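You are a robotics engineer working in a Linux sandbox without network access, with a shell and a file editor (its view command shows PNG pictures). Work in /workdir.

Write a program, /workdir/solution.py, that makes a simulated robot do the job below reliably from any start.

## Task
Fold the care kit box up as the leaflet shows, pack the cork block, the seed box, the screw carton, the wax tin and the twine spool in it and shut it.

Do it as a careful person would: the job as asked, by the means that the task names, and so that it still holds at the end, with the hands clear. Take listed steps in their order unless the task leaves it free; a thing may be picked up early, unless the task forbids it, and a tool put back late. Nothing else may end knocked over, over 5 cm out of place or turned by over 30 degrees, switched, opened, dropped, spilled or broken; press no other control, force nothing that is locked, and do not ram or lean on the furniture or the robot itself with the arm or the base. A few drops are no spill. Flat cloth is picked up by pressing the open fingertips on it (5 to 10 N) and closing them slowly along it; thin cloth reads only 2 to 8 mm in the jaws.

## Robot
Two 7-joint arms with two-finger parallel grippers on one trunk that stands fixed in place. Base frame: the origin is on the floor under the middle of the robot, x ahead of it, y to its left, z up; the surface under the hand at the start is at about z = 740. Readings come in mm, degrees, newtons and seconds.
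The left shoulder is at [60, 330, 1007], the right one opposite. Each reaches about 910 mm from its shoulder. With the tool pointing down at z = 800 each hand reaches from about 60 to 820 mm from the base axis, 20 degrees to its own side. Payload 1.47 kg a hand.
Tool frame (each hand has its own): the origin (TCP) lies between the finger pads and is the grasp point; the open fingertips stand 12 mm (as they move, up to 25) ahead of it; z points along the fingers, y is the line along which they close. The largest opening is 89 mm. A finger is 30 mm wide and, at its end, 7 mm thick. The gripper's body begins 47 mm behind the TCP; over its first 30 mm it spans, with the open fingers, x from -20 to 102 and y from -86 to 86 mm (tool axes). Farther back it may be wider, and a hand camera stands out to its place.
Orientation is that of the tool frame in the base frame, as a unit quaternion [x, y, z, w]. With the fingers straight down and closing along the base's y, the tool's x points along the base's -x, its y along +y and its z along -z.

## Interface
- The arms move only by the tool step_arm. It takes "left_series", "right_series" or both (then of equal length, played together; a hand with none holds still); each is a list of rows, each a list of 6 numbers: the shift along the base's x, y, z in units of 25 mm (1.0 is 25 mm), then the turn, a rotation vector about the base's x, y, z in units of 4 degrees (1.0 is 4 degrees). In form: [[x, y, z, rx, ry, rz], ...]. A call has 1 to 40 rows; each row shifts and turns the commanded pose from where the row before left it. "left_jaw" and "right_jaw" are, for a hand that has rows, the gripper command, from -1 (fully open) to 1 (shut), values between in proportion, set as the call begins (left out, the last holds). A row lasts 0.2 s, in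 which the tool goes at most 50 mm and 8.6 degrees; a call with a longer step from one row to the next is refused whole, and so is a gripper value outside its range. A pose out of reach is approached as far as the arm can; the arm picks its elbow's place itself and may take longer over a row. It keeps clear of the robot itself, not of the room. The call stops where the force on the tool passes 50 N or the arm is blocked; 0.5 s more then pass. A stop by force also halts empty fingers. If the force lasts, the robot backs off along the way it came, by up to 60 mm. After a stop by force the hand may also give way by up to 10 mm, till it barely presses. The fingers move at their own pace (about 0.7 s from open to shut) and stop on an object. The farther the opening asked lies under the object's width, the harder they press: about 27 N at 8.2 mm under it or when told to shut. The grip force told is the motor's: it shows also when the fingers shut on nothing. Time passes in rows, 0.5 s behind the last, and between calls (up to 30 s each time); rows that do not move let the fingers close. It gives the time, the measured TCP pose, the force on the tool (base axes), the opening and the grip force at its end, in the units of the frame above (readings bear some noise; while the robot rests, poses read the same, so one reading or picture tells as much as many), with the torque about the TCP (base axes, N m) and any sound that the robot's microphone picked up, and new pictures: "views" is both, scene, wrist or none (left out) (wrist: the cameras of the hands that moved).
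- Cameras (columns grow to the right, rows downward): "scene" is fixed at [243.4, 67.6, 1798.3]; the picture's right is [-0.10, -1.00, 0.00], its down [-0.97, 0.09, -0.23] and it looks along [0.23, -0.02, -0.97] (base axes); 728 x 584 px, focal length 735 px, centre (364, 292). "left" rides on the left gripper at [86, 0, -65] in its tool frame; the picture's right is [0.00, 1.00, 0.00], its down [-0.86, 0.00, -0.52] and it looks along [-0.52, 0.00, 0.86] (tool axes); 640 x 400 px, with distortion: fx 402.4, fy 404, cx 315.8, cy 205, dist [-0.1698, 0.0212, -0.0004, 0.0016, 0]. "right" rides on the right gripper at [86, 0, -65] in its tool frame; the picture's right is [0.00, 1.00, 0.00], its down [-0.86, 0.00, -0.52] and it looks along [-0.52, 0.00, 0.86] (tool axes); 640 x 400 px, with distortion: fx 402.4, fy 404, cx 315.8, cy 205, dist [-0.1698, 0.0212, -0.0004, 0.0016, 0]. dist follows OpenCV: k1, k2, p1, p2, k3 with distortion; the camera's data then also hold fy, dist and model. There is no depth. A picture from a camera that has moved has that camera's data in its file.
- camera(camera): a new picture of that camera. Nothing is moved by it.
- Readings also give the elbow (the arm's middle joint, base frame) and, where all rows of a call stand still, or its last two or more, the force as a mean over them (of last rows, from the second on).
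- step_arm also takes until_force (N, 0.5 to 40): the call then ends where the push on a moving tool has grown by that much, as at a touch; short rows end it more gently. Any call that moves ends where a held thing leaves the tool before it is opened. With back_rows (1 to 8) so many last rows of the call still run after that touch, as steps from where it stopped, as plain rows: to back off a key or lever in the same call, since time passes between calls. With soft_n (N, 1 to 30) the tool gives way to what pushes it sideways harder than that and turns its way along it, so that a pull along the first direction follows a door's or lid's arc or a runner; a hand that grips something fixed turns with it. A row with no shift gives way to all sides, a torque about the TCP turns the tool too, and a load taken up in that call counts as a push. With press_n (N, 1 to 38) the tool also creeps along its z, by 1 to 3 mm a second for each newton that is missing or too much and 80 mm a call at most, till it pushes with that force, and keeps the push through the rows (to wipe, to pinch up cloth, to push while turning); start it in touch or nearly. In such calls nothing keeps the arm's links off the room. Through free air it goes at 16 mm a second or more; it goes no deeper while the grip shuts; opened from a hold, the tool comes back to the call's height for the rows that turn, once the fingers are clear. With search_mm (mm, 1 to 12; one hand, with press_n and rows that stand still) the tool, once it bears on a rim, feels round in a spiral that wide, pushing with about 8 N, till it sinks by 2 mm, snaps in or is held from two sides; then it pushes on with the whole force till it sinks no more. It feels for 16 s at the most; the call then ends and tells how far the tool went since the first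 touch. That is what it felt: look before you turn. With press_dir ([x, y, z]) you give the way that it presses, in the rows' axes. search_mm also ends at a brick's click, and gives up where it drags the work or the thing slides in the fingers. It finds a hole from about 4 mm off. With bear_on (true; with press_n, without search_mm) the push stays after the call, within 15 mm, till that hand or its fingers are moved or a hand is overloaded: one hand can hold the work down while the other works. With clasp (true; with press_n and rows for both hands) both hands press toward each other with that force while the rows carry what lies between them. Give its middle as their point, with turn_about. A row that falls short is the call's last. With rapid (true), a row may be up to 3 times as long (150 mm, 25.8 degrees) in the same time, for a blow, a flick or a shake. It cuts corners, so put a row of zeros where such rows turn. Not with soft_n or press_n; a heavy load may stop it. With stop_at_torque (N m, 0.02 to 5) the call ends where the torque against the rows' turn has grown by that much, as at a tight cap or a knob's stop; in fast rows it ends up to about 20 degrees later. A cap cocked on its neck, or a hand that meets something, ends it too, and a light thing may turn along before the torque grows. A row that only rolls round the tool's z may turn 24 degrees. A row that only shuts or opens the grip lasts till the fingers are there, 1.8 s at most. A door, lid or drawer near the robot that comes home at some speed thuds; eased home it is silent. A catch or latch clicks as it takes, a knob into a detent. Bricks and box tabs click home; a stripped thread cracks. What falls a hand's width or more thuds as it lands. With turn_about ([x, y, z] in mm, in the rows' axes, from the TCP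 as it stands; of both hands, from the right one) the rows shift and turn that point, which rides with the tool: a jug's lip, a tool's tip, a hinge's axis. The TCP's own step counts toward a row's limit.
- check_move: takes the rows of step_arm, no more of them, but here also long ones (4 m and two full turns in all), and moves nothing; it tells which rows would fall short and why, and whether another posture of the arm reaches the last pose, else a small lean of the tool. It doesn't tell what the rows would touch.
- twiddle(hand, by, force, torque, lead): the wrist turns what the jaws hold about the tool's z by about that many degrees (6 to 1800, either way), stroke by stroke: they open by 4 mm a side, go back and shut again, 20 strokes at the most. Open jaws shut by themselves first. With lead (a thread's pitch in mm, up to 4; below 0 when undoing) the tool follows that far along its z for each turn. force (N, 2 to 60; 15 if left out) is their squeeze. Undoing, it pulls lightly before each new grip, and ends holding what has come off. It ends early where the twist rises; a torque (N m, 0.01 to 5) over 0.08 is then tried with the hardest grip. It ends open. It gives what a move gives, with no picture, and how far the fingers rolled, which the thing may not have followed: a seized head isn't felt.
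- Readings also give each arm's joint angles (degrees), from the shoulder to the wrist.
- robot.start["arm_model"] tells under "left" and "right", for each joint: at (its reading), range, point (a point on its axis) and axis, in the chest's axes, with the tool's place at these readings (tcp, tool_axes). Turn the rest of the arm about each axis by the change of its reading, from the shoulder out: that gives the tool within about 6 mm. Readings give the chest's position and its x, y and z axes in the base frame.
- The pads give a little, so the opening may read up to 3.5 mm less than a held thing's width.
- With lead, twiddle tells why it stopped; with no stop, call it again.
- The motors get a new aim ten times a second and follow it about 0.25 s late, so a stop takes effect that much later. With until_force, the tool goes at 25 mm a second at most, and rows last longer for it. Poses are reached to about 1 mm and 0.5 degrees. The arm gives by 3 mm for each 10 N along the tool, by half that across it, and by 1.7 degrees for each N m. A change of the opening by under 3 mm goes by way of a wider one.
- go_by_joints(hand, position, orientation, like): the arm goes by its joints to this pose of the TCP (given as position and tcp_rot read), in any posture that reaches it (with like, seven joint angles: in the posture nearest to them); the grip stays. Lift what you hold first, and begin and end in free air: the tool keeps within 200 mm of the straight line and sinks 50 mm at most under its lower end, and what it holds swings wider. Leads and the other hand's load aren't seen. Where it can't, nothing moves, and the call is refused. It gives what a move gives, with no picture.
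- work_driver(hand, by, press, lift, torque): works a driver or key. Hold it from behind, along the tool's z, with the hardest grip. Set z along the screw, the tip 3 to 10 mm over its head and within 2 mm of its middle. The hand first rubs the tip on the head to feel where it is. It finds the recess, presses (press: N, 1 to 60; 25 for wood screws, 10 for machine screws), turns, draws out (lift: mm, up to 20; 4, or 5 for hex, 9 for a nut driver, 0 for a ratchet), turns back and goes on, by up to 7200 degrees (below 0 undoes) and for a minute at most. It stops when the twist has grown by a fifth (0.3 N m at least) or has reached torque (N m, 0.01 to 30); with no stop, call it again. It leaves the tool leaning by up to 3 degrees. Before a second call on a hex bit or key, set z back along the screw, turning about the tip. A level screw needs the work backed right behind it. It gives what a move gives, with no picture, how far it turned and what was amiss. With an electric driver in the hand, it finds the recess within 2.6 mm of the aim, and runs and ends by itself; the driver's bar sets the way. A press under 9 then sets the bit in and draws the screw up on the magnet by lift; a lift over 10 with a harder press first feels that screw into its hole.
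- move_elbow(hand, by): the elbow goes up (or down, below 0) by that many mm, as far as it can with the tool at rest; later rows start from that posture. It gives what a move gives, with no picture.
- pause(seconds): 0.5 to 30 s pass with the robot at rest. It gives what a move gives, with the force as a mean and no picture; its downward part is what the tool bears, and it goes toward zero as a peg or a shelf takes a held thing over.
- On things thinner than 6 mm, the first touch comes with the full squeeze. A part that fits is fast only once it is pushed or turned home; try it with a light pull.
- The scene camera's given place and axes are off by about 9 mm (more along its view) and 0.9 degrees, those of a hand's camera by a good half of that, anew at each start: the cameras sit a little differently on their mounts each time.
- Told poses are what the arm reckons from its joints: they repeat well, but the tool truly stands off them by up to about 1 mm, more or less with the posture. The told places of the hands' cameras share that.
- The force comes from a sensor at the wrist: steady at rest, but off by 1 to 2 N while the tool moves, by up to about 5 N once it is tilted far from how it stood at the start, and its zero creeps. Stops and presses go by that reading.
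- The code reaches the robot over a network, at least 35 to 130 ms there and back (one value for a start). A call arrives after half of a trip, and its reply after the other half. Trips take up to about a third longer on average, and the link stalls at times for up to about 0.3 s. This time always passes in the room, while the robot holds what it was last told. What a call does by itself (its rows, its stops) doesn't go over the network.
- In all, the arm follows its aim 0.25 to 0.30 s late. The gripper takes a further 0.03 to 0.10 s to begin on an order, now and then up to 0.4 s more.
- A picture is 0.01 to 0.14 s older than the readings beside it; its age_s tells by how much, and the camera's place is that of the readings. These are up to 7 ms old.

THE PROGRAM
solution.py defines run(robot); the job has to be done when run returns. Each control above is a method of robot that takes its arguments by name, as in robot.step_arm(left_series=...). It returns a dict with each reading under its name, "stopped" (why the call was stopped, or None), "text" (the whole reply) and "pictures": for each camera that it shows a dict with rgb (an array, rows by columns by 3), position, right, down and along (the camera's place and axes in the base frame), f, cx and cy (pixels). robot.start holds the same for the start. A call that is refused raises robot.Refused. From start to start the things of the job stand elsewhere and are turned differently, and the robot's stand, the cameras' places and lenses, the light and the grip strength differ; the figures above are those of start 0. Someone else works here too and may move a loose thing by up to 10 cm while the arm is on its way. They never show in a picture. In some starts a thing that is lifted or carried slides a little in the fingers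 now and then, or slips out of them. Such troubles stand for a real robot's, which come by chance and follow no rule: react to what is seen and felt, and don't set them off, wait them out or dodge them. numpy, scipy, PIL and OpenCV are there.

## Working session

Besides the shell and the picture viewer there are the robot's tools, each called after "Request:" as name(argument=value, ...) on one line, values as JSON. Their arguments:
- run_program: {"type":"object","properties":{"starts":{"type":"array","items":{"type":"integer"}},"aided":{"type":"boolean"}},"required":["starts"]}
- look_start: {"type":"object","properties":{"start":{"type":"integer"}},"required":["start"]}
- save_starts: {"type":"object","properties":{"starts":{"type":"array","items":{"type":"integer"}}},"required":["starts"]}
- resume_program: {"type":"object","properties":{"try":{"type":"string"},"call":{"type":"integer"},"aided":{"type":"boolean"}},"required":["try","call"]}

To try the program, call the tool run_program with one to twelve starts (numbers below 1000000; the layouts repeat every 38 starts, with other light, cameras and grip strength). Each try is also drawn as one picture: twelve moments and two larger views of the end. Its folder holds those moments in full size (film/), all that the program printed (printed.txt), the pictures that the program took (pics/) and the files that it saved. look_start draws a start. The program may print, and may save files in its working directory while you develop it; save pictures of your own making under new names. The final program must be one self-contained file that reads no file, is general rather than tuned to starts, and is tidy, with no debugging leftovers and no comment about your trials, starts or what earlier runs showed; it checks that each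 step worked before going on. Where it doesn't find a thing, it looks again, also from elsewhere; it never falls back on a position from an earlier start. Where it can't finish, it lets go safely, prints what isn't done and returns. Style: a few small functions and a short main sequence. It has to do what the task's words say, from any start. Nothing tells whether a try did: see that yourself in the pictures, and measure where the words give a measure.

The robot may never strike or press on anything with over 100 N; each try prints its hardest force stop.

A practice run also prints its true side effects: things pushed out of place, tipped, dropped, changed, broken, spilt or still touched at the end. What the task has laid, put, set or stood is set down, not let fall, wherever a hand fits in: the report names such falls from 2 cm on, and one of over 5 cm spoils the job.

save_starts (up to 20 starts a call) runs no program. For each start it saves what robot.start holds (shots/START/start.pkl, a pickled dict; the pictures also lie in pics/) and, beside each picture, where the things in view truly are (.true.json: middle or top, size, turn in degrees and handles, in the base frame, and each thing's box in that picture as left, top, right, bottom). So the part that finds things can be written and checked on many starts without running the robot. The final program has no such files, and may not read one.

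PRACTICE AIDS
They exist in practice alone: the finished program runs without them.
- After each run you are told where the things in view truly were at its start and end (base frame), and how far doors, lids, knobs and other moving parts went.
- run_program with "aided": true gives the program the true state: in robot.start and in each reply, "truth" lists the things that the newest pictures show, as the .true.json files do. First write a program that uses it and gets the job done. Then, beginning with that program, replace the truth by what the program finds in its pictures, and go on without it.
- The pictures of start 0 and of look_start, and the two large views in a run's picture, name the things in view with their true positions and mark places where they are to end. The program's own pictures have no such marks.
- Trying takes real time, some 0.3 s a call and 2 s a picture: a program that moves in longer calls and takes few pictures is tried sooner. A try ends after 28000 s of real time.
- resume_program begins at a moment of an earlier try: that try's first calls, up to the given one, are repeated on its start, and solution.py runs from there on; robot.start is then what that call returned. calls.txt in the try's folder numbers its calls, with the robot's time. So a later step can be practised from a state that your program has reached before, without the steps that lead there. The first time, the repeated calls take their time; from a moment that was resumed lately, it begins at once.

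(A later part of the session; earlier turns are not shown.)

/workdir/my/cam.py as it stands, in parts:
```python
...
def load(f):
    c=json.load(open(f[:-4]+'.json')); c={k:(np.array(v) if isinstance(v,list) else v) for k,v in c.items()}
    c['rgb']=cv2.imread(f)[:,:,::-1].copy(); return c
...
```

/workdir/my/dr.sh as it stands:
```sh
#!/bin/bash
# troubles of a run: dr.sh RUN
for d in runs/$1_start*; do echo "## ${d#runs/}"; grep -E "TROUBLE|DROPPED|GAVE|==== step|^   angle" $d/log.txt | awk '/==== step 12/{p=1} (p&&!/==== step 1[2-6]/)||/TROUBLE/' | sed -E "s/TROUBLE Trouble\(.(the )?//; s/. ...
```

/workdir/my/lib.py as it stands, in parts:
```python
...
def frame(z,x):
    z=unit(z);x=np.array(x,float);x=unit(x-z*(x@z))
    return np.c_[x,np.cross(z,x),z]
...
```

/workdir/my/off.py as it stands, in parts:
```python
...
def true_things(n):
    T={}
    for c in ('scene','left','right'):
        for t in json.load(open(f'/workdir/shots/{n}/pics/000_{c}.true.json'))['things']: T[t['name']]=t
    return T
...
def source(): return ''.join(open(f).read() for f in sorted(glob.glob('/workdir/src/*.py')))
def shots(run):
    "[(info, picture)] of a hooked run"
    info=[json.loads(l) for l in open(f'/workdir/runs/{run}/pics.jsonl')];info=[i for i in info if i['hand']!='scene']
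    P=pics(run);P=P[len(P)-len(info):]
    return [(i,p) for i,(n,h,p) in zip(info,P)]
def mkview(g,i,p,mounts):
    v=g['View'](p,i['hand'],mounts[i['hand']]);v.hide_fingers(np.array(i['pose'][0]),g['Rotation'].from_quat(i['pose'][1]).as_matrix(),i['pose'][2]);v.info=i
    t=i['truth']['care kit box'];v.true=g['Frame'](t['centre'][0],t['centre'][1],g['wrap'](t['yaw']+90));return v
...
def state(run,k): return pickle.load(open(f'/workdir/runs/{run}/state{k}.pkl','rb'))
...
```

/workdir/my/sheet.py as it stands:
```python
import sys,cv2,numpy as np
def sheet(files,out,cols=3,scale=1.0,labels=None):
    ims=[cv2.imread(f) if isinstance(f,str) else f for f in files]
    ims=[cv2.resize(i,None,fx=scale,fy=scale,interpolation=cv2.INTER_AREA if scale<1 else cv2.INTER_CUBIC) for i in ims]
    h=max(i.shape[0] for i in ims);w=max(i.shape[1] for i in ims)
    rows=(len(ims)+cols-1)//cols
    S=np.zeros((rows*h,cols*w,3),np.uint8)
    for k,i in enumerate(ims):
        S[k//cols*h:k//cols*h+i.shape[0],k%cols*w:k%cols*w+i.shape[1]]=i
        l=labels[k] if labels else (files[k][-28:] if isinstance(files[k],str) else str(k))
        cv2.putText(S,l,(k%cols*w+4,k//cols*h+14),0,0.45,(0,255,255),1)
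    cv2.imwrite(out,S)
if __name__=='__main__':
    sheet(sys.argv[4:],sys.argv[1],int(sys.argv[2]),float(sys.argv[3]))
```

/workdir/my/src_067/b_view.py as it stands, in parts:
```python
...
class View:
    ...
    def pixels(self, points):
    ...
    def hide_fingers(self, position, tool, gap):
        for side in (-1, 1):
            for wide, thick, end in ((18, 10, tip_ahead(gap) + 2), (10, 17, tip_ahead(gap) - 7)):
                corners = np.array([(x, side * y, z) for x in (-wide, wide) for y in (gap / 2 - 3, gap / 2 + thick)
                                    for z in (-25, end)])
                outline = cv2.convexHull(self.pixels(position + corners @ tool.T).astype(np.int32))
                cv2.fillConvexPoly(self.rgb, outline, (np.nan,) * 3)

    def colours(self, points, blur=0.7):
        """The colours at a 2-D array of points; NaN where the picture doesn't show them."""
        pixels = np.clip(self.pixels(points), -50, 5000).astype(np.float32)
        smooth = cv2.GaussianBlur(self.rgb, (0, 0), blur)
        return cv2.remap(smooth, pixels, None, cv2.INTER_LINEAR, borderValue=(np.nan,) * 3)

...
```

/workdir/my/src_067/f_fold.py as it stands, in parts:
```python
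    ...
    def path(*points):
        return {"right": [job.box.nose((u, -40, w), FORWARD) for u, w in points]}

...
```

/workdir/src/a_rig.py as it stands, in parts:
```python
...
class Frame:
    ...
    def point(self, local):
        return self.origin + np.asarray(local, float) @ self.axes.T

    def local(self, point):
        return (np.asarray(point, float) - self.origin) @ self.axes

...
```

```bash
cd /workdir; my/dr.sh 067; awk '/==== step 16/,0' runs/067_start92/log.txt | cut -c1-230 | head -70
```

```text
## 067_start1
is not in the hand (require_held);SHUT@376
lid early ;lid doesn't stay shut (shut_lid);stopped in row 31 (right hand);stopped in row 31 (right hand);stopped in row 31 (right hand);stopped in row 31 (right hand); angle 93;
## 067_start13
right hand doesn't hold the box down (bear_on);box has been moved (confirm);SHUT@407
lid early ;lid doesn't stay shut (shut_lid); angle 112;
## 067_start20
is not in the hand (require_held);is not in the hand (require_held);SHUT@390
lid early ;lid doesn't stay shut (shut_lid); angle 113;
## 067_start26
SHUT@357
lid early ; angle 91;
## 067_start27
SHUT@358
lid notuck ;lid doesn't stay shut (shut_lid);stopped in row 3 (right hand);box has been moved (confirm);stopped in row 31 (right hand): the arm was blocked; the commanded pose is now the measure;stopped in row 31 (right hand): the arm was blocked; the commanded pose is now the measure;stopped in row 31 (right hand): the arm was blocked; the commanded pose is now the measure;stopped in row 31 (right hand): the arm was blocked; the commanded pose is now the measure;stopped in row 31 (right hand): the arm was blocked; the commanded pose is now the measure;
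## 067_start43
SHUT@347
lid early ; angle 80;lid doesn't stay shut (shut_lid);box is not to be seen (locate);box is not to be seen (locate); angle 91;
## 067_start55
stopped in row 5 (right hand);SHUT@372
lid early ;lid doesn't stay shut (shut_lid);stopped in row 31 (right hand);stopped in row 31 (right hand);stopped in row 31 (right hand): the arm was blocked; the commanded pose is now the measure;stopped in row 8 (right hand);stopped in row 31 (right hand);stopped in row 31 (right hand);stopped in row 31 (right hand);
## 067_start92
is not to be seen (look_for);is not to be seen (look_for);is not in the hand (require_held);is not to be seen (look_for);is not to be seen (look_for);is not to be seen (look_for);is not in the hand (require_held);is not in the hand (require_held);
==== step 16 packing the twine spool after call 434 t 722.7 09:41:15
435 t725 pack L [-20.8 190.3 146. ] F[ 0.2 -0.1  0.2] g88.7
436 t727 locate<confirm<pack R [  19.5 -130.3  145.5] F[-0.7 -0.3  0.7] g0.0
437 look<locate<confirm PIC right box 472.0 -184.0 0.0 rlw=88 rs=89 rbe=84 ls=89 rfe=90 lfe=90 wt=84 llw=87 lbe=85
   recognise True err [-0.2  0.   0.2] agree 1.00 was off [-0.4  0.1  0.2]
438 t729 pack R [  20.4 -280.4  146.4] F[-0.4 -0.5  0.7] g0.0
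439 t731 look_for<aim<pack L [-40.2 333.  230.1] F[ 0.3 -0.   0.5] g88.7
440 look<look_for<aim PIC left box 472.0 -184.0 0.0 rs=89 rlw=88 rbe=84 rfe=90 wt=84 l=8 bw=39
   spot twine spool False q0.00 err False floor 12.0 shape 0 true [555.0, 240.0, 767.0] 0
441 t733 look_for<aim<pack L [-30.7 454.5 229.8] F[0.  0.  0.1] g88.7
442 look<look_for<aim PIC left box 472.0 -184.0 0.0 rs=89 rlw=88 rbe=84 rfe=90 wt=84 l=8 bw=39
   spot twine spool False q0.00 err False floor 12.0 shape 0 true [555.0, 240.0, 767.0] 0
443 t737 look_for<aim<pack L [-20.6  85.4 230. ] F[0.  0.2 0.3] g88.7
444 look<look_for<aim PIC left box 472.0 -184.0 0.0 llw=87 rs=89 wt=84 ls=89 rlw=88 lfe=90 lbe=85 iw=95
   spot twine spool False q0.00 err False floor 12.0 shape 0 true [555.0, 240.0, 767.0] 0
445 t742 look_for<aim<pack L [ 48.7 284.  230.4] F[ 0.1 -0.1  0.1] g88.7
446 look<look_for<aim PIC left box 472.0 -184.0 0.0 rs=89 rlw=88 rbe=84 llw=87 rfe=90 ls=89 lbe=85
   spot twine spool False q0.00 err False floor 12.0 shape 0 true [555.0, 240.0, 767.0] 0
447 t748 look_for<aim<pack L [ 49.2 283.8 229.8] F[-0.1 -0.2  0. ] g88.7
448 look<look_for<aim PIC left box 472.0 -184.0 0.0 rs=89 rlw=88 rbe=84 llw=87 rfe=90 ls=89 lbe=85
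   spot twine spool False q0.00 err False floor 12.0 shape 0 true [555.0, 240.0, 767.0] 0
TROUBLE Trouble('the twine spool is not to be seen') look_for<aim<pack
449 t749 let_go<let_go R [  20.6 -279.6  146.1] F[-0.4 -0.3  0.8] g0.0
450 t750 let_go<let_go L [ 49.2 283.7 229.8] F[-0.1 -0.2  0.3] g88.7
451 t752 pack L [-19.4 190.1 146.8] F[0.  0.1 0.2] g88.7
452 t754 locate<confirm<pack R [  19.1 -130.2  145.7] F[-0.4 -0.4  0.5] g0.0
453 look<locate<confirm PIC right box 472.0 -184.0 0.0 rlw=88 rs=89 rbe=84 ls=89 rfe=90 lfe=90 wt=84 llw=87 lbe=85
   recognise True err [-0.3 -0.2  0.2] agree 1.00 was off [-0.2  0.   0.2]
454 t756 pack R [  21.2 -280.6  146.6] F[-0.5 -0.6  0.4] g0.0
455 t764 look_for<aim<pack L [-40.4 334.4 229.8] F[-0.1  0.   0.4] g88.7
456 look<look_for<aim PIC left box 472.0 -184.0 0.0 rs=89 rlw=88 rbe=84 rfe=90 wt=84 l=8 bw=39
   spot twine spool False q0.00 err False floor 12.0 shape 0 true [555.0, 240.0, 767.0] 0
457 t766 look_for<aim<pack L [-30.9 453.6 230. ] F[0.1 0.1 0.2] g88.7
458 look<look_for<aim PIC left box 472.0 -184.0 0.0 rs=89 rlw=88 rbe=84 rfe=90 wt=84 l=8 bw=39
   spot twine spool False q0.00 err False floor 12.0 shape 0 true [555.0, 240.0, 767.0] 0
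459 t770 look_for<aim<pack L [-20.6  85.7 231.1] F[-0.  -0.2  0.2] g88.7
460 look<look_for<aim PIC left box 472.0 -184.0 0.0 llw=87 rs=89 wt=84 ls=89 rlw=88 lfe=90 lbe=85 iw=95
   spot twine spool False q0.00 err False floor 12.0 shape 0 true [555.0, 240.0, 767.0] 0
461 t775 look_for<aim<pack L [ 49.2 283.8 228.5] F[0.2 0.1 0.4] g88.3
462 look<look_for<aim PIC left box 472.0 -184.0 0.0 rs=89 rlw=88 rbe=84 llw=87 rfe=90 ls=89 lbe=85
   spot twine spool True q0.59 err [-146.5 -192.     0. ] floor 12.0 shape 0 true [555.0, 240.0, 767.0] 0
463 t781 look_for<aim<pack L [ 49.2 283.3 230.6] F[0.1 0.1 0.3] g88.7
464 look<look_for<aim PIC left box 472.0 -184.0 0.0 rs=89 rlw=88 rbe=84 llw=87 rfe=90 ls=89 lbe=85
   spot twine spool False q0.59 err False floor 12.0 shape 0 true [555.0, 240.0, 767.0] 0
465 t788 aim<pack L [-62.5 233.6 146.2] F[ 0.5 -0.1  0. ] g88.7
466 t789 aim<pack L [-62.8 232.1  99.9] F[ 0.2 -0.1  0.6] g88.7
467 look<aim<pack PIC left box 472.0 -184.0 0.0 ls=89 lfe=90 lbe=85 rs=89 rlw=88 wt=84 llw=87
   spot twine spool True q0.60 err [-171. -198.    0.] floor 0.0 shape 0 true [555.0, 240.0, 767.0] 0
468 t791 aim<pack L [-87.5 226.6 146. ] F[0.1 0.2 0.3] g88.3
469 t792 aim<pack L [-86.2 226.3  99.3] F[ 0.1 -0.1  0.3] g88.7
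470 look<aim<pack PIC left box 472.0 -184.0 0.0 ls=89 lfe=90 rs=89 rlw=88 lbe=85 wt=84 fw=89
   spot twine spool False q0.00 err False floor 0.0 shape 0 true [555.0, 240.0, 767.0] 0
471 t794 look_for<aim<pack L [-40.9 334.3 230.8] F[0.  0.2 0.5] g88.7
472 look<look_for<aim PIC left box 472.0 -184.0 0.0 rs=89 rlw=88 rbe=84 rfe=90 wt=84 l=8 bw=39
   spot twine spool False q0.00 err False floor 0.0 shape 0 true [555.0, 240.0, 767.0] 0
473 t797 look_for<aim<pack L [-30.7 454.9 229.8] F[0.2 0.1 0.4] g88.7
474 look<look_for<aim PIC left box 472.0 -184.0 0.0 rs=89 rlw=88 rbe=84 rfe=90 wt=84 l=8 bw=39
   spot twine spool False q0.00 err False floor 0.0 shape 0 true [555.0, 240.0, 767.0] 0
475 t800 look_for<aim<pack L [-21.1  84.8 229.7] F[0.5 0.2 0.6] g88.7
476 look<look_for<aim PIC left box 472.0 -184.0 0.0 wt=84 llw=87 ls=89 rs=89 rlw=88 lfe=90 iw=95 lbe=85
   spot twine spool False q0.00 err False floor 0.0 shape 0 true [555.0, 240.0, 767.0] 0
477 t804 look_for<aim<pack L [ 48.5 283.4 230.2] F[ 0.1 -0.2  0.4] g88.7
478 look<look_for<aim PIC left box 472.0 -184.0 0.0 rs=89 rlw=88 rbe=84 llw=87 rfe=90 ls=89 lbe=85
   spot twine spool False q0.00 err False floor 0.0 shape 0 true [555.0, 240.0, 767.0] 0
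479 t810 look_for<aim<pack L [ 48.8 282.6 230.1] F[0.  0.2 0.3] g88.7
480 t810 raise_elbow<look<look_for L [ 48.9 282.9 230. ] F[0.  0.  0.4] g88.7
481 look<look_for<aim PIC left box 472.0 -184.0 0.0 rs=89 rlw=88 rbe=84 llw=87 rfe=90 ls=89 lbe=85
   spot twine spool False q0.00 err False floor 0.0 shape 0 true [555.0, 240.0, 767.0] 0
TROUBLE Trouble('the twine spool is not to be seen') look_for<aim<pack
482 t812 let_go<let_go R [  20.8 -280.3  146.8] F[-0.5 -0.1  0.5] g0.0
```

```bash
cd /workdir; cat > my/g1.py <<'E'
import sys; sys.path.insert(0,'my')
from off import *
import cv2
g={}; exec(source(),g)
r='067_start92'; st=state(r,16)
S=[s for s in shots(r) if s[0]['n'] in (440,442,446,448,462,467)]
ims=[]
wood=st['ground']['wood']; print({k:v*100 for k,v in wood.items()})
for i,p in S:
    v=mkview(g,i,p,st['mounts'])
    t=g['tint'](cv2.GaussianBlur(v.rgb,(0,0),1))-wood['left']
    c=np.array([555,240,782.])
    px=v.pixels(c+np.array([[0,0,0],[10,0,0],[-10,0,0],[0,10,0],[0,-10,0]])).round().astype(int)
    print(i['n'],[(t[y,x]*100).round() for x,y in px if 0<=x<640 and 0<=y<400])
    im=np.nan_to_num(v.rgb,nan=60)[...,::-1].astype(np.uint8).copy()
    ims.append(im)
from sheet import sheet
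sheet(ims,'pics/t.png',2)
E
python3 my/g1.py; awk '/==== step 12/,/==== step 16/' runs/067_start92/log.txt | grep "spot" | cut -c1-150
```

```text
{'left': array([ 51.3,   4.3, 508.6], dtype=float32), 'right': array([ 48.3,   4.3, 491.2], dtype=float32)}
440 [array([-9., 12., 32.], dtype=float32), array([-8., 12., 31.], dtype=float32), array([-10.,  12.,  32.], dtype=float32), array([-9., 12., 32.], dtype=float32), array([-10.,  12.,  32.], dtype=float32)]
442 [array([-11.,  13.,  33.], dtype=float32), array([-10.,  13.,  33.], dtype=float32), array([-12.,  12.,  33.], dtype=float32), array([-11.,  13.,  33.], dtype=float32), array([-12.,  13.,  33.], dtype=float32)]
446 [array([-14.,  13.,  35.], dtype=float32), array([-14.,  14.,  35.], dtype=float32), array([-15.,  13.,  35.], dtype=float32), array([-12.,  14.,  34.], dtype=float32), array([-13.,  13.,  34.], dtype=float32)]
448 []
462 [array([-10.,  12.,  32.], dtype=float32), array([-9., 12., 32.], dtype=float32), array([-11.,  11.,  32.], dtype=float32), array([-9., 12., 31.], dtype=float32), array([-9., 11., 32.], dtype=float32)]
467 []
   spot cork block False q0.00 err False floor 12.0 shape 0 true [573.0, 140.0, 763.0] 0
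   spot seed box True q0.90 err [-1.5  0.   1. ] floor 12.0 shape 0 true [591.0, 40.0, 762.0] 0
   spot screw carton True q0.97 err [-2.   0.5  1. ] floor 12.0 shape 0 true [501.0, 71.0, 765.0] 0
   spot wax tin False q0.00 err False floor 12.0 shape 0 true [646.0, 211.0, 763.0] 0
   spot twine spool False q0.00 err False floor 12.0 shape 0 true [555.0, 240.0, 767.0] 0
   spot cork block True q0.81 err [ 1. -1.  0.] floor 12.0 shape 0 true [573.0, 140.0, 763.0] 0
   spot wax tin False q0.00 err False floor 12.0 shape 0 true [646.0, 211.0, 763.0] 0
   spot twine spool False q0.00 err False floor 12.0 shape 0 true [555.0, 240.0, 767.0] 0
   spot cork block True q0.60 err [-1.5  0.   2. ] floor 12.0 shape 0 true [573.0, 140.0, 763.0] 0
   spot cork block True q0.86 err [-0.5  0.5  0. ] floor 2.7 shape 0 true [451.0, -241.0, 754.0] 0
   spot seed box True q0.95 err [-1.  0.  0.] floor 12.0 shape 0 true [591.0, 40.0, 762.0] 0
   spot seed box True q0.97 err [-1.5  1.   0. ] floor 2.7 shape 0 true [451.0, -184.0, 753.0] 0
   spot screw carton True q0.99 err [-1.5  0.5  0. ] floor 12.0 shape 0 true [501.0, 71.0, 765.0] 0
   spot screw carton True q0.97 err [-1. -1. -1.] floor 12.0 shape 0 true [501.0, 71.0, 765.0] 0
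   spot screw carton True q0.96 err [0.  0.5 0. ] floor 2.7 shape 0 true [447.0, -126.0, 756.0] 0
   spot wax tin False q0.00 err False floor 12.0 shape 0 true [646.0, 211.0, 763.0] 0
   spot twine spool False q0.00 err False floor 12.0 shape 0 true [555.0, 240.0, 767.0] 0
   spot wax tin False q0.00 err False floor 12.0 shape 0 true [646.0, 211.0, 763.0] 0
   spot twine spool False q0.00 err False floor 12.0 shape 0 true [555.0, 240.0, 767.0] 0
   spot wax tin True q1.00 err [0. 2. 0.] floor 12.0 shape 0 true [646.0, 211.0, 763.0] 0
   spot twine spool False q0.00 err False floor 12.0 shape 0 true [555.0, 240.0, 767.0] 0
   spot wax tin True q1.01 err [-1.  0.  0.] floor 12.0 shape 0 true [646.0, 211.0, 763.0] 0
   spot wax tin True q1.00 err [-1.  0.  0.] floor 2.7 shape 0 true [510.0, -195.0, 754.0] 0
```

View /workdir/pics/t.png

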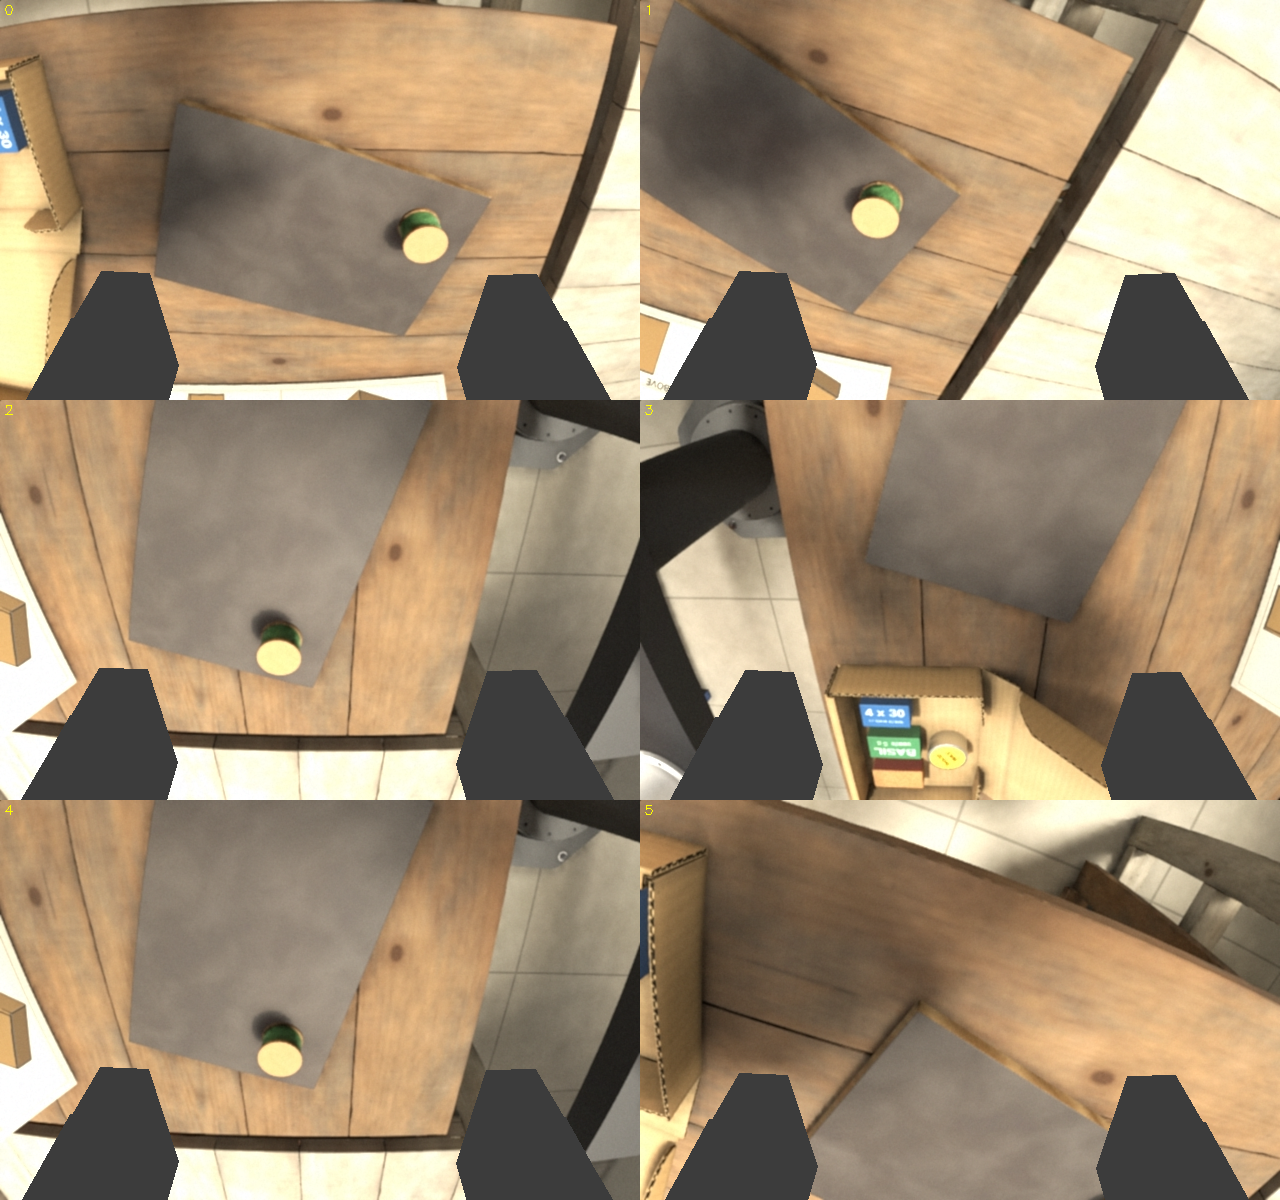

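Request:
save_starts(starts=[92,76,77,78,79,80,81,82,83,84,85,86,87,88,89,90,91,93,94,95])

```text
shots/92: start.pkl, pics/000_scene.true.json, pics/000_right.true.json, pics/000_left.true.json
shots/76: start.pkl, pics/000_scene.true.json, pics/000_right.true.json, pics/000_left.true.json
shots/77: start.pkl, pics/000_scene.true.json, pics/000_right.true.json, pics/000_left.true.json
shots/78: start.pkl, pics/000_scene.true.json, pics/000_right.true.json, pics/000_left.true.json
shots/79: start.pkl, pics/000_scene.true.json, pics/000_right.true.json, pics/000_left.true.json
shots/80: start.pkl, pics/000_scene.true.json, pics/000_right.true.json, pics/000_left.true.json
shots/81: start.pkl, pics/000_scene.true.json, pics/000_right.true.json, pics/000_left.true.json
shots/82: start.pkl, pics/000_scene.true.json, pics/000_right.true.json, pics/000_left.true.json
shots/83: start.pkl, pics/000_scene.true.json, pics/000_right.true.json, pics/000_left.true.json
shots/84: start.pkl, pics/000_scene.true.json, pics/000_right.true.json, pics/000_left.true.json
shots/85: start.pkl, pics/000_scene.true.json, pics/000_right.true.json, pics/000_left.true.json
shots/86: start.pkl, pics/000_scene.true.json, pics/000_right.true.json, pics/000_left.true.json
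shots/87: start.pkl, pics/000_scene.true.json, pics/000_right.true.json, pics/000_left.true.json
shots/88: start.pkl, pics/000_scene.true.json, pics/000_right.true.json, pics/000_left.true.json
shots/89: start.pkl, pics/000_scene.true.json, pics/000_right.true.json, pics/000_left.true.json
shots/90: start.pkl, pics/000_scene.true.json, pics/000_right.true.json, pics/000_left.true.json
shots/91: start.pkl, pics/000_scene.true.json, pics/000_right.true.json, pics/000_left.true.json
shots/93: start.pkl, pics/000_scene.true.json, pics/000_right.true.json, pics/000_left.true.json
shots/94: start.pkl, pics/000_scene.true.json, pics/000_right.true.json, pics/000_left.true.json
shots/95: start.pkl, pics/000_scene.true.json, pics/000_right.true.json, pics/000_left.true.json
```

Request:
save_starts(starts=[114,115,116,117,118,119,120,121,122,123,124,125,126,127,128,129,130,131,132,133])

```text
shots/114: start.pkl, pics/000_scene.true.json, pics/000_right.true.json, pics/000_left.true.json
shots/115: start.pkl, pics/000_scene.true.json, pics/000_right.true.json, pics/000_left.true.json
shots/116: start.pkl, pics/000_scene.true.json, pics/000_right.true.json, pics/000_left.true.json
shots/117: start.pkl, pics/000_scene.true.json, pics/000_right.true.json, pics/000_left.true.json
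shots/118: start.pkl, pics/000_scene.true.json, pics/000_right.true.json, pics/000_left.true.json
shots/119: start.pkl, pics/000_scene.true.json, pics/000_right.true.json, pics/000_left.true.json
shots/120: start.pkl, pics/000_scene.true.json, pics/000_right.true.json, pics/000_left.true.json
shots/121: start.pkl, pics/000_scene.true.json, pics/000_right.true.json, pics/000_left.true.json
shots/122: start.pkl, pics/000_scene.true.json, pics/000_right.true.json, pics/000_left.true.json
shots/123: start.pkl, pics/000_scene.true.json, pics/000_right.true.json, pics/000_left.true.json
shots/124: start.pkl, pics/000_scene.true.json, pics/000_right.true.json, pics/000_left.true.json
shots/125: start.pkl, pics/000_scene.true.json, pics/000_right.true.json, pics/000_left.true.json
shots/126: start.pkl, pics/000_scene.true.json, pics/000_right.true.json, pics/000_left.true.json
shots/127: start.pkl, pics/000_scene.true.json, pics/000_right.true.json, pics/000_left.true.json
shots/128: start.pkl, pics/000_scene.true.json, pics/000_right.true.json, pics/000_left.true.json
shots/129: start.pkl, pics/000_scene.true.json, pics/000_right.true.json, pics/000_left.true.json
shots/130: start.pkl, pics/000_scene.true.json, pics/000_right.true.json, pics/000_left.true.json
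shots/131: start.pkl, pics/000_scene.true.json, pics/000_right.true.json, pics/000_left.true.json
shots/132: start.pkl, pics/000_scene.true.json, pics/000_right.true.json, pics/000_left.true.json
shots/133: start.pkl, pics/000_scene.true.json, pics/000_right.true.json, pics/000_left.true.json
```

Request:
save_starts(starts=[160,161,162,163,164,165,166,167,168,169,170,171,172,173,174,175,176,177,178,179])

```text
shots/160: start.pkl, pics/000_scene.true.json, pics/000_right.true.json, pics/000_left.true.json
shots/161: start.pkl, pics/000_scene.true.json, pics/000_right.true.json, pics/000_left.true.json
shots/162: start.pkl, pics/000_scene.true.json, pics/000_right.true.json, pics/000_left.true.json
shots/163: start.pkl, pics/000_scene.true.json, pics/000_right.true.json, pics/000_left.true.json
shots/164: start.pkl, pics/000_scene.true.json, pics/000_right.true.json, pics/000_left.true.json
shots/165: start.pkl, pics/000_scene.true.json, pics/000_right.true.json, pics/000_left.true.json
shots/166: start.pkl, pics/000_scene.true.json, pics/000_right.true.json, pics/000_left.true.json
shots/167: start.pkl, pics/000_scene.true.json, pics/000_right.true.json, pics/000_left.true.json
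shots/168: start.pkl, pics/000_scene.true.json, pics/000_right.true.json, pics/000_left.true.json
shots/169: start.pkl, pics/000_scene.true.json, pics/000_right.true.json, pics/000_left.true.json
shots/170: start.pkl, pics/000_scene.true.json, pics/000_right.true.json, pics/000_left.true.json
shots/171: start.pkl, pics/000_scene.true.json, pics/000_right.true.json, pics/000_left.true.json
shots/172: start.pkl, pics/000_scene.true.json, pics/000_right.true.json, pics/000_left.true.json
shots/173: start.pkl, pics/000_scene.true.json, pics/000_right.true.json, pics/000_left.true.json
shots/174: start.pkl, pics/000_scene.true.json, pics/000_right.true.json, pics/000_left.true.json
shots/175: start.pkl, pics/000_scene.true.json, pics/000_right.true.json, pics/000_left.true.json
shots/176: start.pkl, pics/000_scene.true.json, pics/000_right.true.json, pics/000_left.true.json
shots/177: start.pkl, pics/000_scene.true.json, pics/000_right.true.json, pics/000_left.true.json
shots/178: start.pkl, pics/000_scene.true.json, pics/000_right.true.json, pics/000_left.true.json
shots/179: start.pkl, pics/000_scene.true.json, pics/000_right.true.json, pics/000_left.true.json
```

Request:
save_starts(starts=[190,191,192,193,194,195,196,197,206,207,208,209,210,211,212,213,214,215,216,217])

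```text
shots/190: start.pkl, pics/000_scene.true.json, pics/000_right.true.json, pics/000_left.true.json
shots/191: start.pkl, pics/000_scene.true.json, pics/000_right.true.json, pics/000_left.true.json
shots/192: start.pkl, pics/000_scene.true.json, pics/000_right.true.json, pics/000_left.true.json
shots/193: start.pkl, pics/000_scene.true.json, pics/000_right.true.json, pics/000_left.true.json
shots/194: start.pkl, pics/000_scene.true.json, pics/000_right.true.json, pics/000_left.true.json
shots/195: start.pkl, pics/000_scene.true.json, pics/000_right.true.json, pics/000_left.true.json
shots/196: start.pkl, pics/000_scene.true.json, pics/000_right.true.json, pics/000_left.true.json
shots/197: start.pkl, pics/000_scene.true.json, pics/000_right.true.json, pics/000_left.true.json
shots/206: start.pkl, pics/000_scene.true.json, pics/000_right.true.json, pics/000_left.true.json
shots/207: start.pkl, pics/000_scene.true.json, pics/000_right.true.json, pics/000_left.true.json
shots/208: start.pkl, pics/000_scene.true.json, pics/000_right.true.json, pics/000_left.true.json
shots/209: start.pkl, pics/000_scene.true.json, pics/000_right.true.json, pics/000_left.true.json
shots/210: start.pkl, pics/000_scene.true.json, pics/000_right.true.json, pics/000_left.true.json
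shots/211: start.pkl, pics/000_scene.true.json, pics/000_right.true.json, pics/000_left.true.json
shots/212: start.pkl, pics/000_scene.true.json, pics/000_right.true.json, pics/000_left.true.json
shots/213: start.pkl, pics/000_scene.true.json, pics/000_right.true.json, pics/000_left.true.json
shots/214: start.pkl, pics/000_scene.true.json, pics/000_right.true.json, pics/000_left.true.json
shots/215: start.pkl, pics/000_scene.true.json, pics/000_right.true.json, pics/000_left.true.json
shots/216: start.pkl, pics/000_scene.true.json, pics/000_right.true.json, pics/000_left.true.json
shots/217: start.pkl, pics/000_scene.true.json, pics/000_right.true.json, pics/000_left.true.json
```

Request:
save_starts(starts=[228,229,230,231,232,233,234,235,236,237,238,239,240,241,242,243,252,253,254,255])

```text
shots/228: start.pkl, pics/000_scene.true.json, pics/000_right.true.json, pics/000_left.true.json
shots/229: start.pkl, pics/000_scene.true.json, pics/000_right.true.json, pics/000_left.true.json
shots/230: start.pkl, pics/000_scene.true.json, pics/000_right.true.json, pics/000_left.true.json
shots/231: start.pkl, pics/000_scene.true.json, pics/000_right.true.json, pics/000_left.true.json
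shots/232: start.pkl, pics/000_scene.true.json, pics/000_right.true.json, pics/000_left.true.json
shots/233: start.pkl, pics/000_scene.true.json, pics/000_right.true.json, pics/000_left.true.json
shots/234: start.pkl, pics/000_scene.true.json, pics/000_right.true.json, pics/000_left.true.json
shots/235: start.pkl, pics/000_scene.true.json, pics/000_right.true.json, pics/000_left.true.json
shots/236: start.pkl, pics/000_scene.true.json, pics/000_right.true.json, pics/000_left.true.json
shots/237: start.pkl, pics/000_scene.true.json, pics/000_right.true.json, pics/000_left.true.json
shots/238: start.pkl, pics/000_scene.true.json, pics/000_right.true.json, pics/000_left.true.json
shots/239: start.pkl, pics/000_scene.true.json, pics/000_right.true.json, pics/000_left.true.json
shots/240: start.pkl, pics/000_scene.true.json, pics/000_right.true.json, pics/000_left.true.json
shots/241: start.pkl, pics/000_scene.true.json, pics/000_right.true.json, pics/000_left.true.json
shots/242: start.pkl, pics/000_scene.true.json, pics/000_right.true.json, pics/000_left.true.json
shots/243: start.pkl, pics/000_scene.true.json, pics/000_right.true.json, pics/000_left.true.json
shots/252: start.pkl, pics/000_scene.true.json, pics/000_right.true.json, pics/000_left.true.json
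shots/253: start.pkl, pics/000_scene.true.json, pics/000_right.true.json, pics/000_left.true.json
shots/254: start.pkl, pics/000_scene.true.json, pics/000_right.true.json, pics/000_left.true.json
shots/255: start.pkl, pics/000_scene.true.json, pics/000_right.true.json, pics/000_left.true.json
```

```bash
cd /workdir; cat my/cam.py | head -40; python3 my/sheet.py pics/t.png 5 0.4 $(for n in 92 76 77 78 79 80 81 82 83 84 85 86 87 88 89 90 91 93 94 95; do echo shots/$n/pics/000_left.png; done)
```

```text
import json,cv2,numpy as np
def load(f):
    c=json.load(open(f[:-4]+'.json')); c={k:(np.array(v) if isinstance(v,list) else v) for k,v in c.items()}
    c['rgb']=cv2.imread(f)[:,:,::-1].copy(); return c
def project(c,P):
    d=np.asarray(P,float)-c['position']
    z=d@c['along'];x=d@c['right']/z;y=d@c['down']/z
    if 'dist' in c:
        k1,k2,p1,p2,k3=c['dist'];r=np.minimum(x*x+y*y,1.6);s=1+k1*r+k2*r*r+k3*r**3
        x,y=x*s+2*p1*x*y+p2*(r+2*x*x),y*s+p1*(r+2*y*y)+2*p2*x*y
    return np.stack([c['cx']+c['f']*x,c['cy']+c.get('fy',c['f'])*y],-1)
def ortho(c,o,yaw,xr,yr,z,s):
    a=np.radians(yaw);U=np.array([np.cos(a),np.sin(a),0]);V=np.array([-np.sin(a),np.cos(a),0])
    u=np.arange(xr[1],xr[0],-1/s);v=np.arange(yr[1],yr[0],-1/s)
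    P=np.array([o[0],o[1],z])+u[:,None,None]*U+v[None,:,None]*V
    q=project(c,P).astype(np.float32)
    return cv2.remap(c['rgb'],q[...,0],q[...,1],cv2.INTER_CUBIC)
def grid(im,xr,yr,s,step=10):
    im=im.copy();g=im.copy()
    for u in range(int(np.ceil(xr[0]/step))*step,int(xr[1]),step):
        y=int(round((xr[1]-u)*s));cv2.line(g,(0,y),(im.shape[1],y),(0,0,255) if u%50 else (255,0,0),1)
        if u%20==0: cv2.putText(im,str(u),(0,y+4),0,.4,(255,255,255),1);cv2.putText(g,str(u),(0,y+4),0,.4,(255,255,255),1)
    for v in range(int(np.ceil(yr[0]/step))*step,int(yr[1]),step):
        x=int(round((yr[1]-v)*s));cv2.line(g,(x,0),(x,im.shape[0]),(0,0,255) if v%50 else (255,0,0),1)
        if v%20==0: cv2.putText(im,str(v),(x-10,12),0,.4,(255,255,255),1);cv2.putText(g,str(v),(x-10,12),0,.4,(255,255,255),1)
    return cv2.addWeighted(im,.75,g,.25,0)
```

View /workdir/pics/t.png

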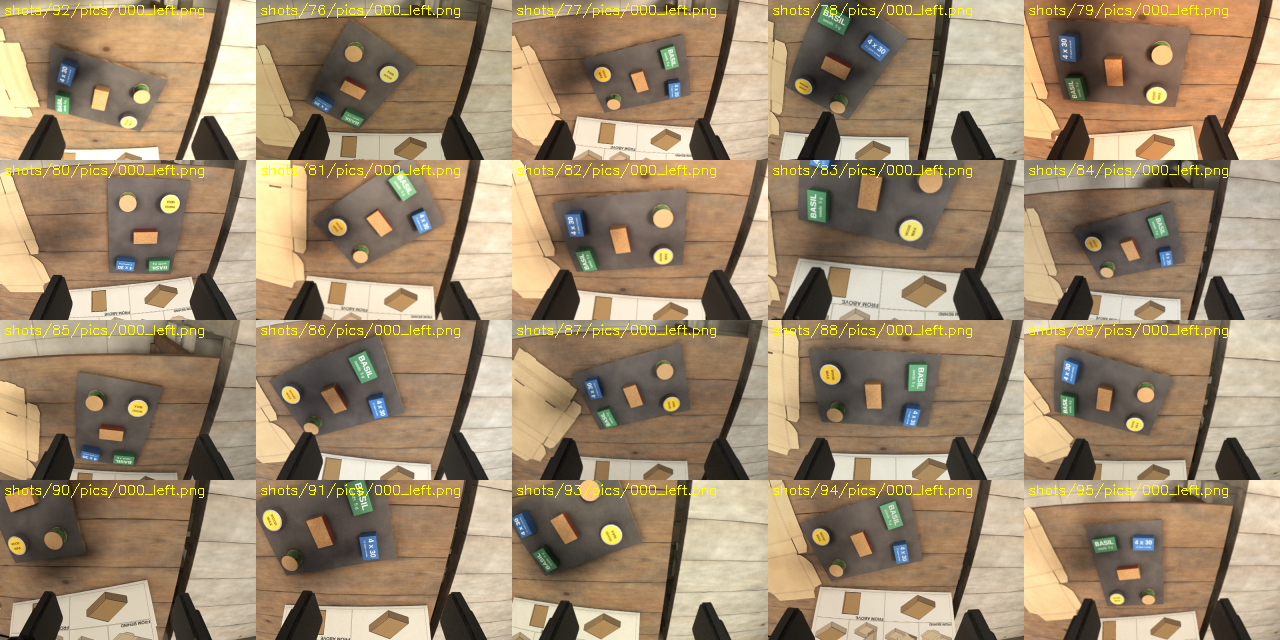

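```bash
cd /workdir; nproc; cat > my/gs.py <<'E'
"goods in start pictures"
import sys; sys.path.insert(0,'/workdir/my')
from off import *
import cv2,types
def setup(g,n):
    s=pickle.load(open(f'/workdir/shots/{n}/start.pkl','rb')); T=true_things(n)
    v=g['View'](s['pictures']['left'],'left',np.zeros(6))
    v.hide_fingers(np.array(s['left_position']),g['Rotation'].from_quat(s['left_tcp_rot']).as_matrix(),89)
    t=T['care kit box']; B=g['Frame'](t['centre'][0],t['centre'][1],g['wrap'](t['yaw']+90))
    b=T['goods board']; F=g['Frame'](b['centre'][0],b['centre'][1],b['yaw']); a,c=b['size'][0]/2+25,b['size'][1]/2+25
    ring=np.array([(x,sg*c,0) for x in np.linspace(-a,a,30) for sg in(-1,1)]+[(sg*a,y,0) for y in np.linspace(-c,c,20) for sg in(-1,1)])
    P=F.point(ring); u,w,_=B.local(P).T; P=P[(np.abs(u-62)>240)|(np.abs(w)>155)]
    col=v.colours(P[None])[0]; col=col[np.isfinite(col).all(1)]; tt=g['tint'](col); tt=tt[tt[:,0]>np.median(tt[:,0])-.12]
    wood=np.median(tt,0)
    job=types.SimpleNamespace(box=g['Frame'](480,-400),ground=types.SimpleNamespace(wood={'left':wood},edge=290),goods={d[0]:g['Good'](*d) for d in g['GOODS']})
    return v,T,job
def visible(g,v,t,good):
    sh=good.shapes[0]; F=g['Frame'](t['centre'][0],t['centre'][1],t['yaw'])
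    return np.isfinite(v.colours(F.point((sh.ends*[1.15,1.15,1]+12*g['UP'])))).all()
STARTS=sorted(int(d) for d in os.listdir('/workdir/shots') if d.isdigit())
def one(n):
    g={}; exec(source(),g); v,T,job=setup(g,n); out=[]
    for name,good in job.goods.items():
        t=T.get(name)
        if not t or not visible(g,v,t,good): out.append(None); continue
        g['spot'](job,v,good)
        e=np.hypot(good.frame.x-t['centre'][0],good.frame.y-t['centre'][1]) if good.frame else np.nan
        F=good.frame if e<15 else g['Frame'](t['centre'][0],t['centre'][1],t['yaw']); sh=good.shapes[0]
        pts=np.array([k*sh.rim for k in (.2,.4,.6,.7)])+(12+sh.height)*g['UP']
        col=v.colours(F.point(pts)).reshape(-1,3); col=np.nanmedian(col,0)
        out.append((good.quality,e,col,g['tint'](col)-job.ground.wood['left']))
    return n,job.ground.wood['left'],out
if __name__=='__main__':
    from multiprocessing import Pool
    R=Pool(4).map(one,STARTS); pickle.dump(R,open('/tmp/gs.pkl','wb'))
    W=np.array([r[1] for r in R]); print('wood',np.percentile(W*100,(0,5,50,95,100),axis=0).round())
    for k,name in enumerate('cork seed screw tin spool'.split()):
        A=[(r[0],r[1],*r[2][k]) for r in R if r[2][k]]
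        q=np.array([a[2] for a in A]); print(name,len(A),'q',np.percentile(q*100,(0,2,5,10,50)).round(),'tint',np.percentile([a[5]*100 for a in A],(0,5,50,95,100),axis=0).round().T.tolist())
        for a in A:
            if a[2]<.75 or not a[3]<12: print('   ',a[0],'wood',(a[1]*100).round(),'q%.2f err %.0f'%a[2:4],a[4].round(),(a[5]*100).round())
E
time python3 my/gs.py 2>&1 | grep -v Warn
```

```text
2
multiprocessing.pool.RemoteTraceback: 
"""
Traceback (most recent call last):
  File "/workdir/my/gs.py", line 22, in one
    g={}; exec(source(),g); v,T,job=setup(g,n); out=[]
                                    ~~~~~^^^^^
  File "/workdir/my/gs.py", line 10, in setup
    b=T['goods board']; F=g['Frame'](b['centre'][0],b['centre'][1],b['yaw']); a,c=b['size'][0]/2+25,b['size'][1]/2+25
      ~^^^^^^^^^^^^^^^
KeyError: 'goods board'
"""

The above exception was the direct cause of the following exception:

Traceback (most recent call last):
  File "/workdir/my/gs.py", line 35, in <module>
    R=Pool(4).map(one,STARTS); pickle.dump(R,open('/tmp/gs.pkl','wb'))
KeyError: 'goods board'
real	0m15.954s
user	0m25.191s
sys	0m1.282s
```

```bash
cd /workdir; python3 - <<'E'
s=open('my/gs.py').read()
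s=s.replace("b=T['goods board'];","b=T.get('goods board') or next(true_things(m)['goods board'] for m in STARTS if m%38==n%38 and 'goods board' in true_things(m));").replace("Pool(4)","Pool(2)")
open('my/gs.py','w').write(s)
E
time python3 my/gs.py 2>&1 | grep -v Warn
```

```text
wood [[ 23.  -2. 446.]
 [ 37.  -0. 465.]
 [ 49.   2. 482.]
 [ 59.   5. 495.]
 [ 72.   6. 510.]]
cork 126 q [ 0. 78. 80. 83. 88.] tint [[5.0, 16.0, 21.0, 25.0, 29.0], [0.0, 2.0, 4.0, 5.0, 12.0], [-40.0, -22.0, 24.0, 33.0, 55.0]]
    13 wood [ 46.   3. 485.] q0.88 err 15 [227. 174. 117.] [19.  3. 30.]
    77 wood [ 54.   2. 488.] q0.89 err 13 [237. 172. 110.] [21.  4. 25.]
    92 wood [ 50.   4. 510.] q0.00 err nan [254. 224. 143.] [ 5. 12. 23.]
    94 wood [ 53.   3. 482.] q0.96 err 12 [204. 150.  95.] [21.  4. 18.]
    133 wood [ 56.   3. 498.] q0.69 err 6 [254. 197. 126.] [12.  6. 26.]
    164 wood [ 48.   1. 482.] q0.89 err 12 [184. 135.  91.] [20.  3.  9.]
    173 wood [ 34.   4. 458.] q0.92 err 12 [171. 138.  94.] [24.  4. 33.]
    232 wood [ 54.   1. 495.] q0.90 err 13 [161. 110.  71.] [ 24.   1. -22.]
seed 110 q [ 86.  91.  93.  95. 100.] tint [[-60.0, -56.0, -53.0, -48.0, -44.0], [14.0, 17.0, 23.0, 28.0, 38.0], [-29.0, -7.0, 24.0, 36.0, 41.0]]
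    13 wood [ 46.   3. 485.] q1.01 err 15 [104. 164. 118.] [-58.  35.   3.]
    232 wood [ 54.   1. 495.] q0.94 err 16 [110. 170. 117.] [-60.  38.  -4.]
    241 wood [ 55.   0. 484.] q1.00 err 14 [142. 177. 135.] [-50.  23.  21.]
screw 117 q [ 93.  95.  96.  97. 100.] tint [[-116.0, -110.0, -100.0, -89.0, -75.0], [-5.0, -5.0, -1.0, 1.0, 2.0], [-28.0, -16.0, 25.0, 40.0, 50.0]]
    13 wood [ 46.   3. 485.] q0.98 err 13 [111. 145. 189.] [-96.  -3.  17.]
tin 123 q [ 0. 27. 81. 89. 98.] tint [[-11.0, 8.0, 50.0, 83.0, 98.0], [14.0, 24.0, 32.0, 43.0, 49.0], [-21.0, -11.0, 35.0, 50.0, 58.0]]
    13 wood [ 46.   3. 485.] q0.91 err 13 [250. 239. 133.] [16. 23. 48.]
    77 wood [ 54.   2. 488.] q1.00 err 12 [231. 172.  55.] [83. 38.  3.]
    79 wood [ 72.   0. 492.] q0.00 err nan [254. 247. 136.] [-11.  27.  43.]
    92 wood [ 50.   4. 510.] q0.00 err nan [254. 253. 157.] [-3. 19. 30.]
    94 wood [ 53.   3. 482.] q1.00 err 17 [200. 174.  61.] [60. 40.  9.]
    116 wood [ 42.   3. 485.] q1.04 err 12 [234. 215.  95.] [44. 32. 30.]
    133 wood [ 56.   3. 498.] q0.62 err 10 [247. 240. 137.] [ 2. 23. 35.]
    173 wood [ 34.   4. 458.] q0.92 err 13 [185. 157.  75.] [53. 24. 33.]
    206 wood [ 47.   2. 478.] q1.03 err 14 [251. 233. 109.] [35. 32. 47.]
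    231 wood [ 58.   6. 492.] q0.00 err nan [237. 226. 144.] [-9. 14. 39.]
spool 114 q [ 0. 62. 72. 75. 81.] tint [[-13.0, -0.0, 11.0, 16.0, 18.0], [2.0, 3.0, 4.0, 6.0, 13.0], [-28.0, -13.0, 36.0, 43.0, 50.0]]
    8 wood [ 44.   5. 489.] q0.72 err 12 [239. 203. 143.] [ 6.  4. 39.]
    13 wood [ 46.   3. 485.] q0.80 err 13 [246. 196. 138.] [11.  3. 42.]
    15 wood [ 42.   3. 505.] q0.69 err 4 [254. 226. 165.] [ 0.  7. 33.]
    79 wood [ 72.   0. 492.] q0.00 err nan [255. 212. 138.] [-13.  11.  39.]
    92 wood [ 50.   4. 510.] q0.00 err nan [255. 249. 170.] [-11.  13.  32.]
    94 wood [ 53.   3. 482.] q0.87 err 15 [195. 149. 100.] [12.  3. 18.]
    95 wood [ 54.   2. 490.] q0.75 err 1 [251. 195. 133.] [ 8.  4. 36.]
    126 wood [ 50.   3. 488.] q0.74 err 3 [148. 112.  75.] [ 14.   2. -15.]
    133 wood [ 56.   3. 498.] q0.60 err 8 [254. 219. 152.] [-6.  7. 36.]
    173 wood [ 34.   4. 458.] q0.83 err 13 [187. 159. 115.] [13.  4. 47.]
    174 wood [ 52.   3. 484.] q0.74 err 6 [251. 198. 134.] [ 9.  4. 42.]
    208 wood [ 47.   2. 481.] q0.72 err 1 [120.  90.  62.] [ 16.   2. -28.]
    240 wood [ 48.   3. 497.] q0.73 err 3 [144. 110.  75.] [ 13.   2. -25.]
    255 wood [ 53.   3. 484.] q0.73 err 6 [239. 198. 140.] [-1.  5. 42.]
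real	0m33.056s
user	0m59.508s
sys	0m2.078s
```

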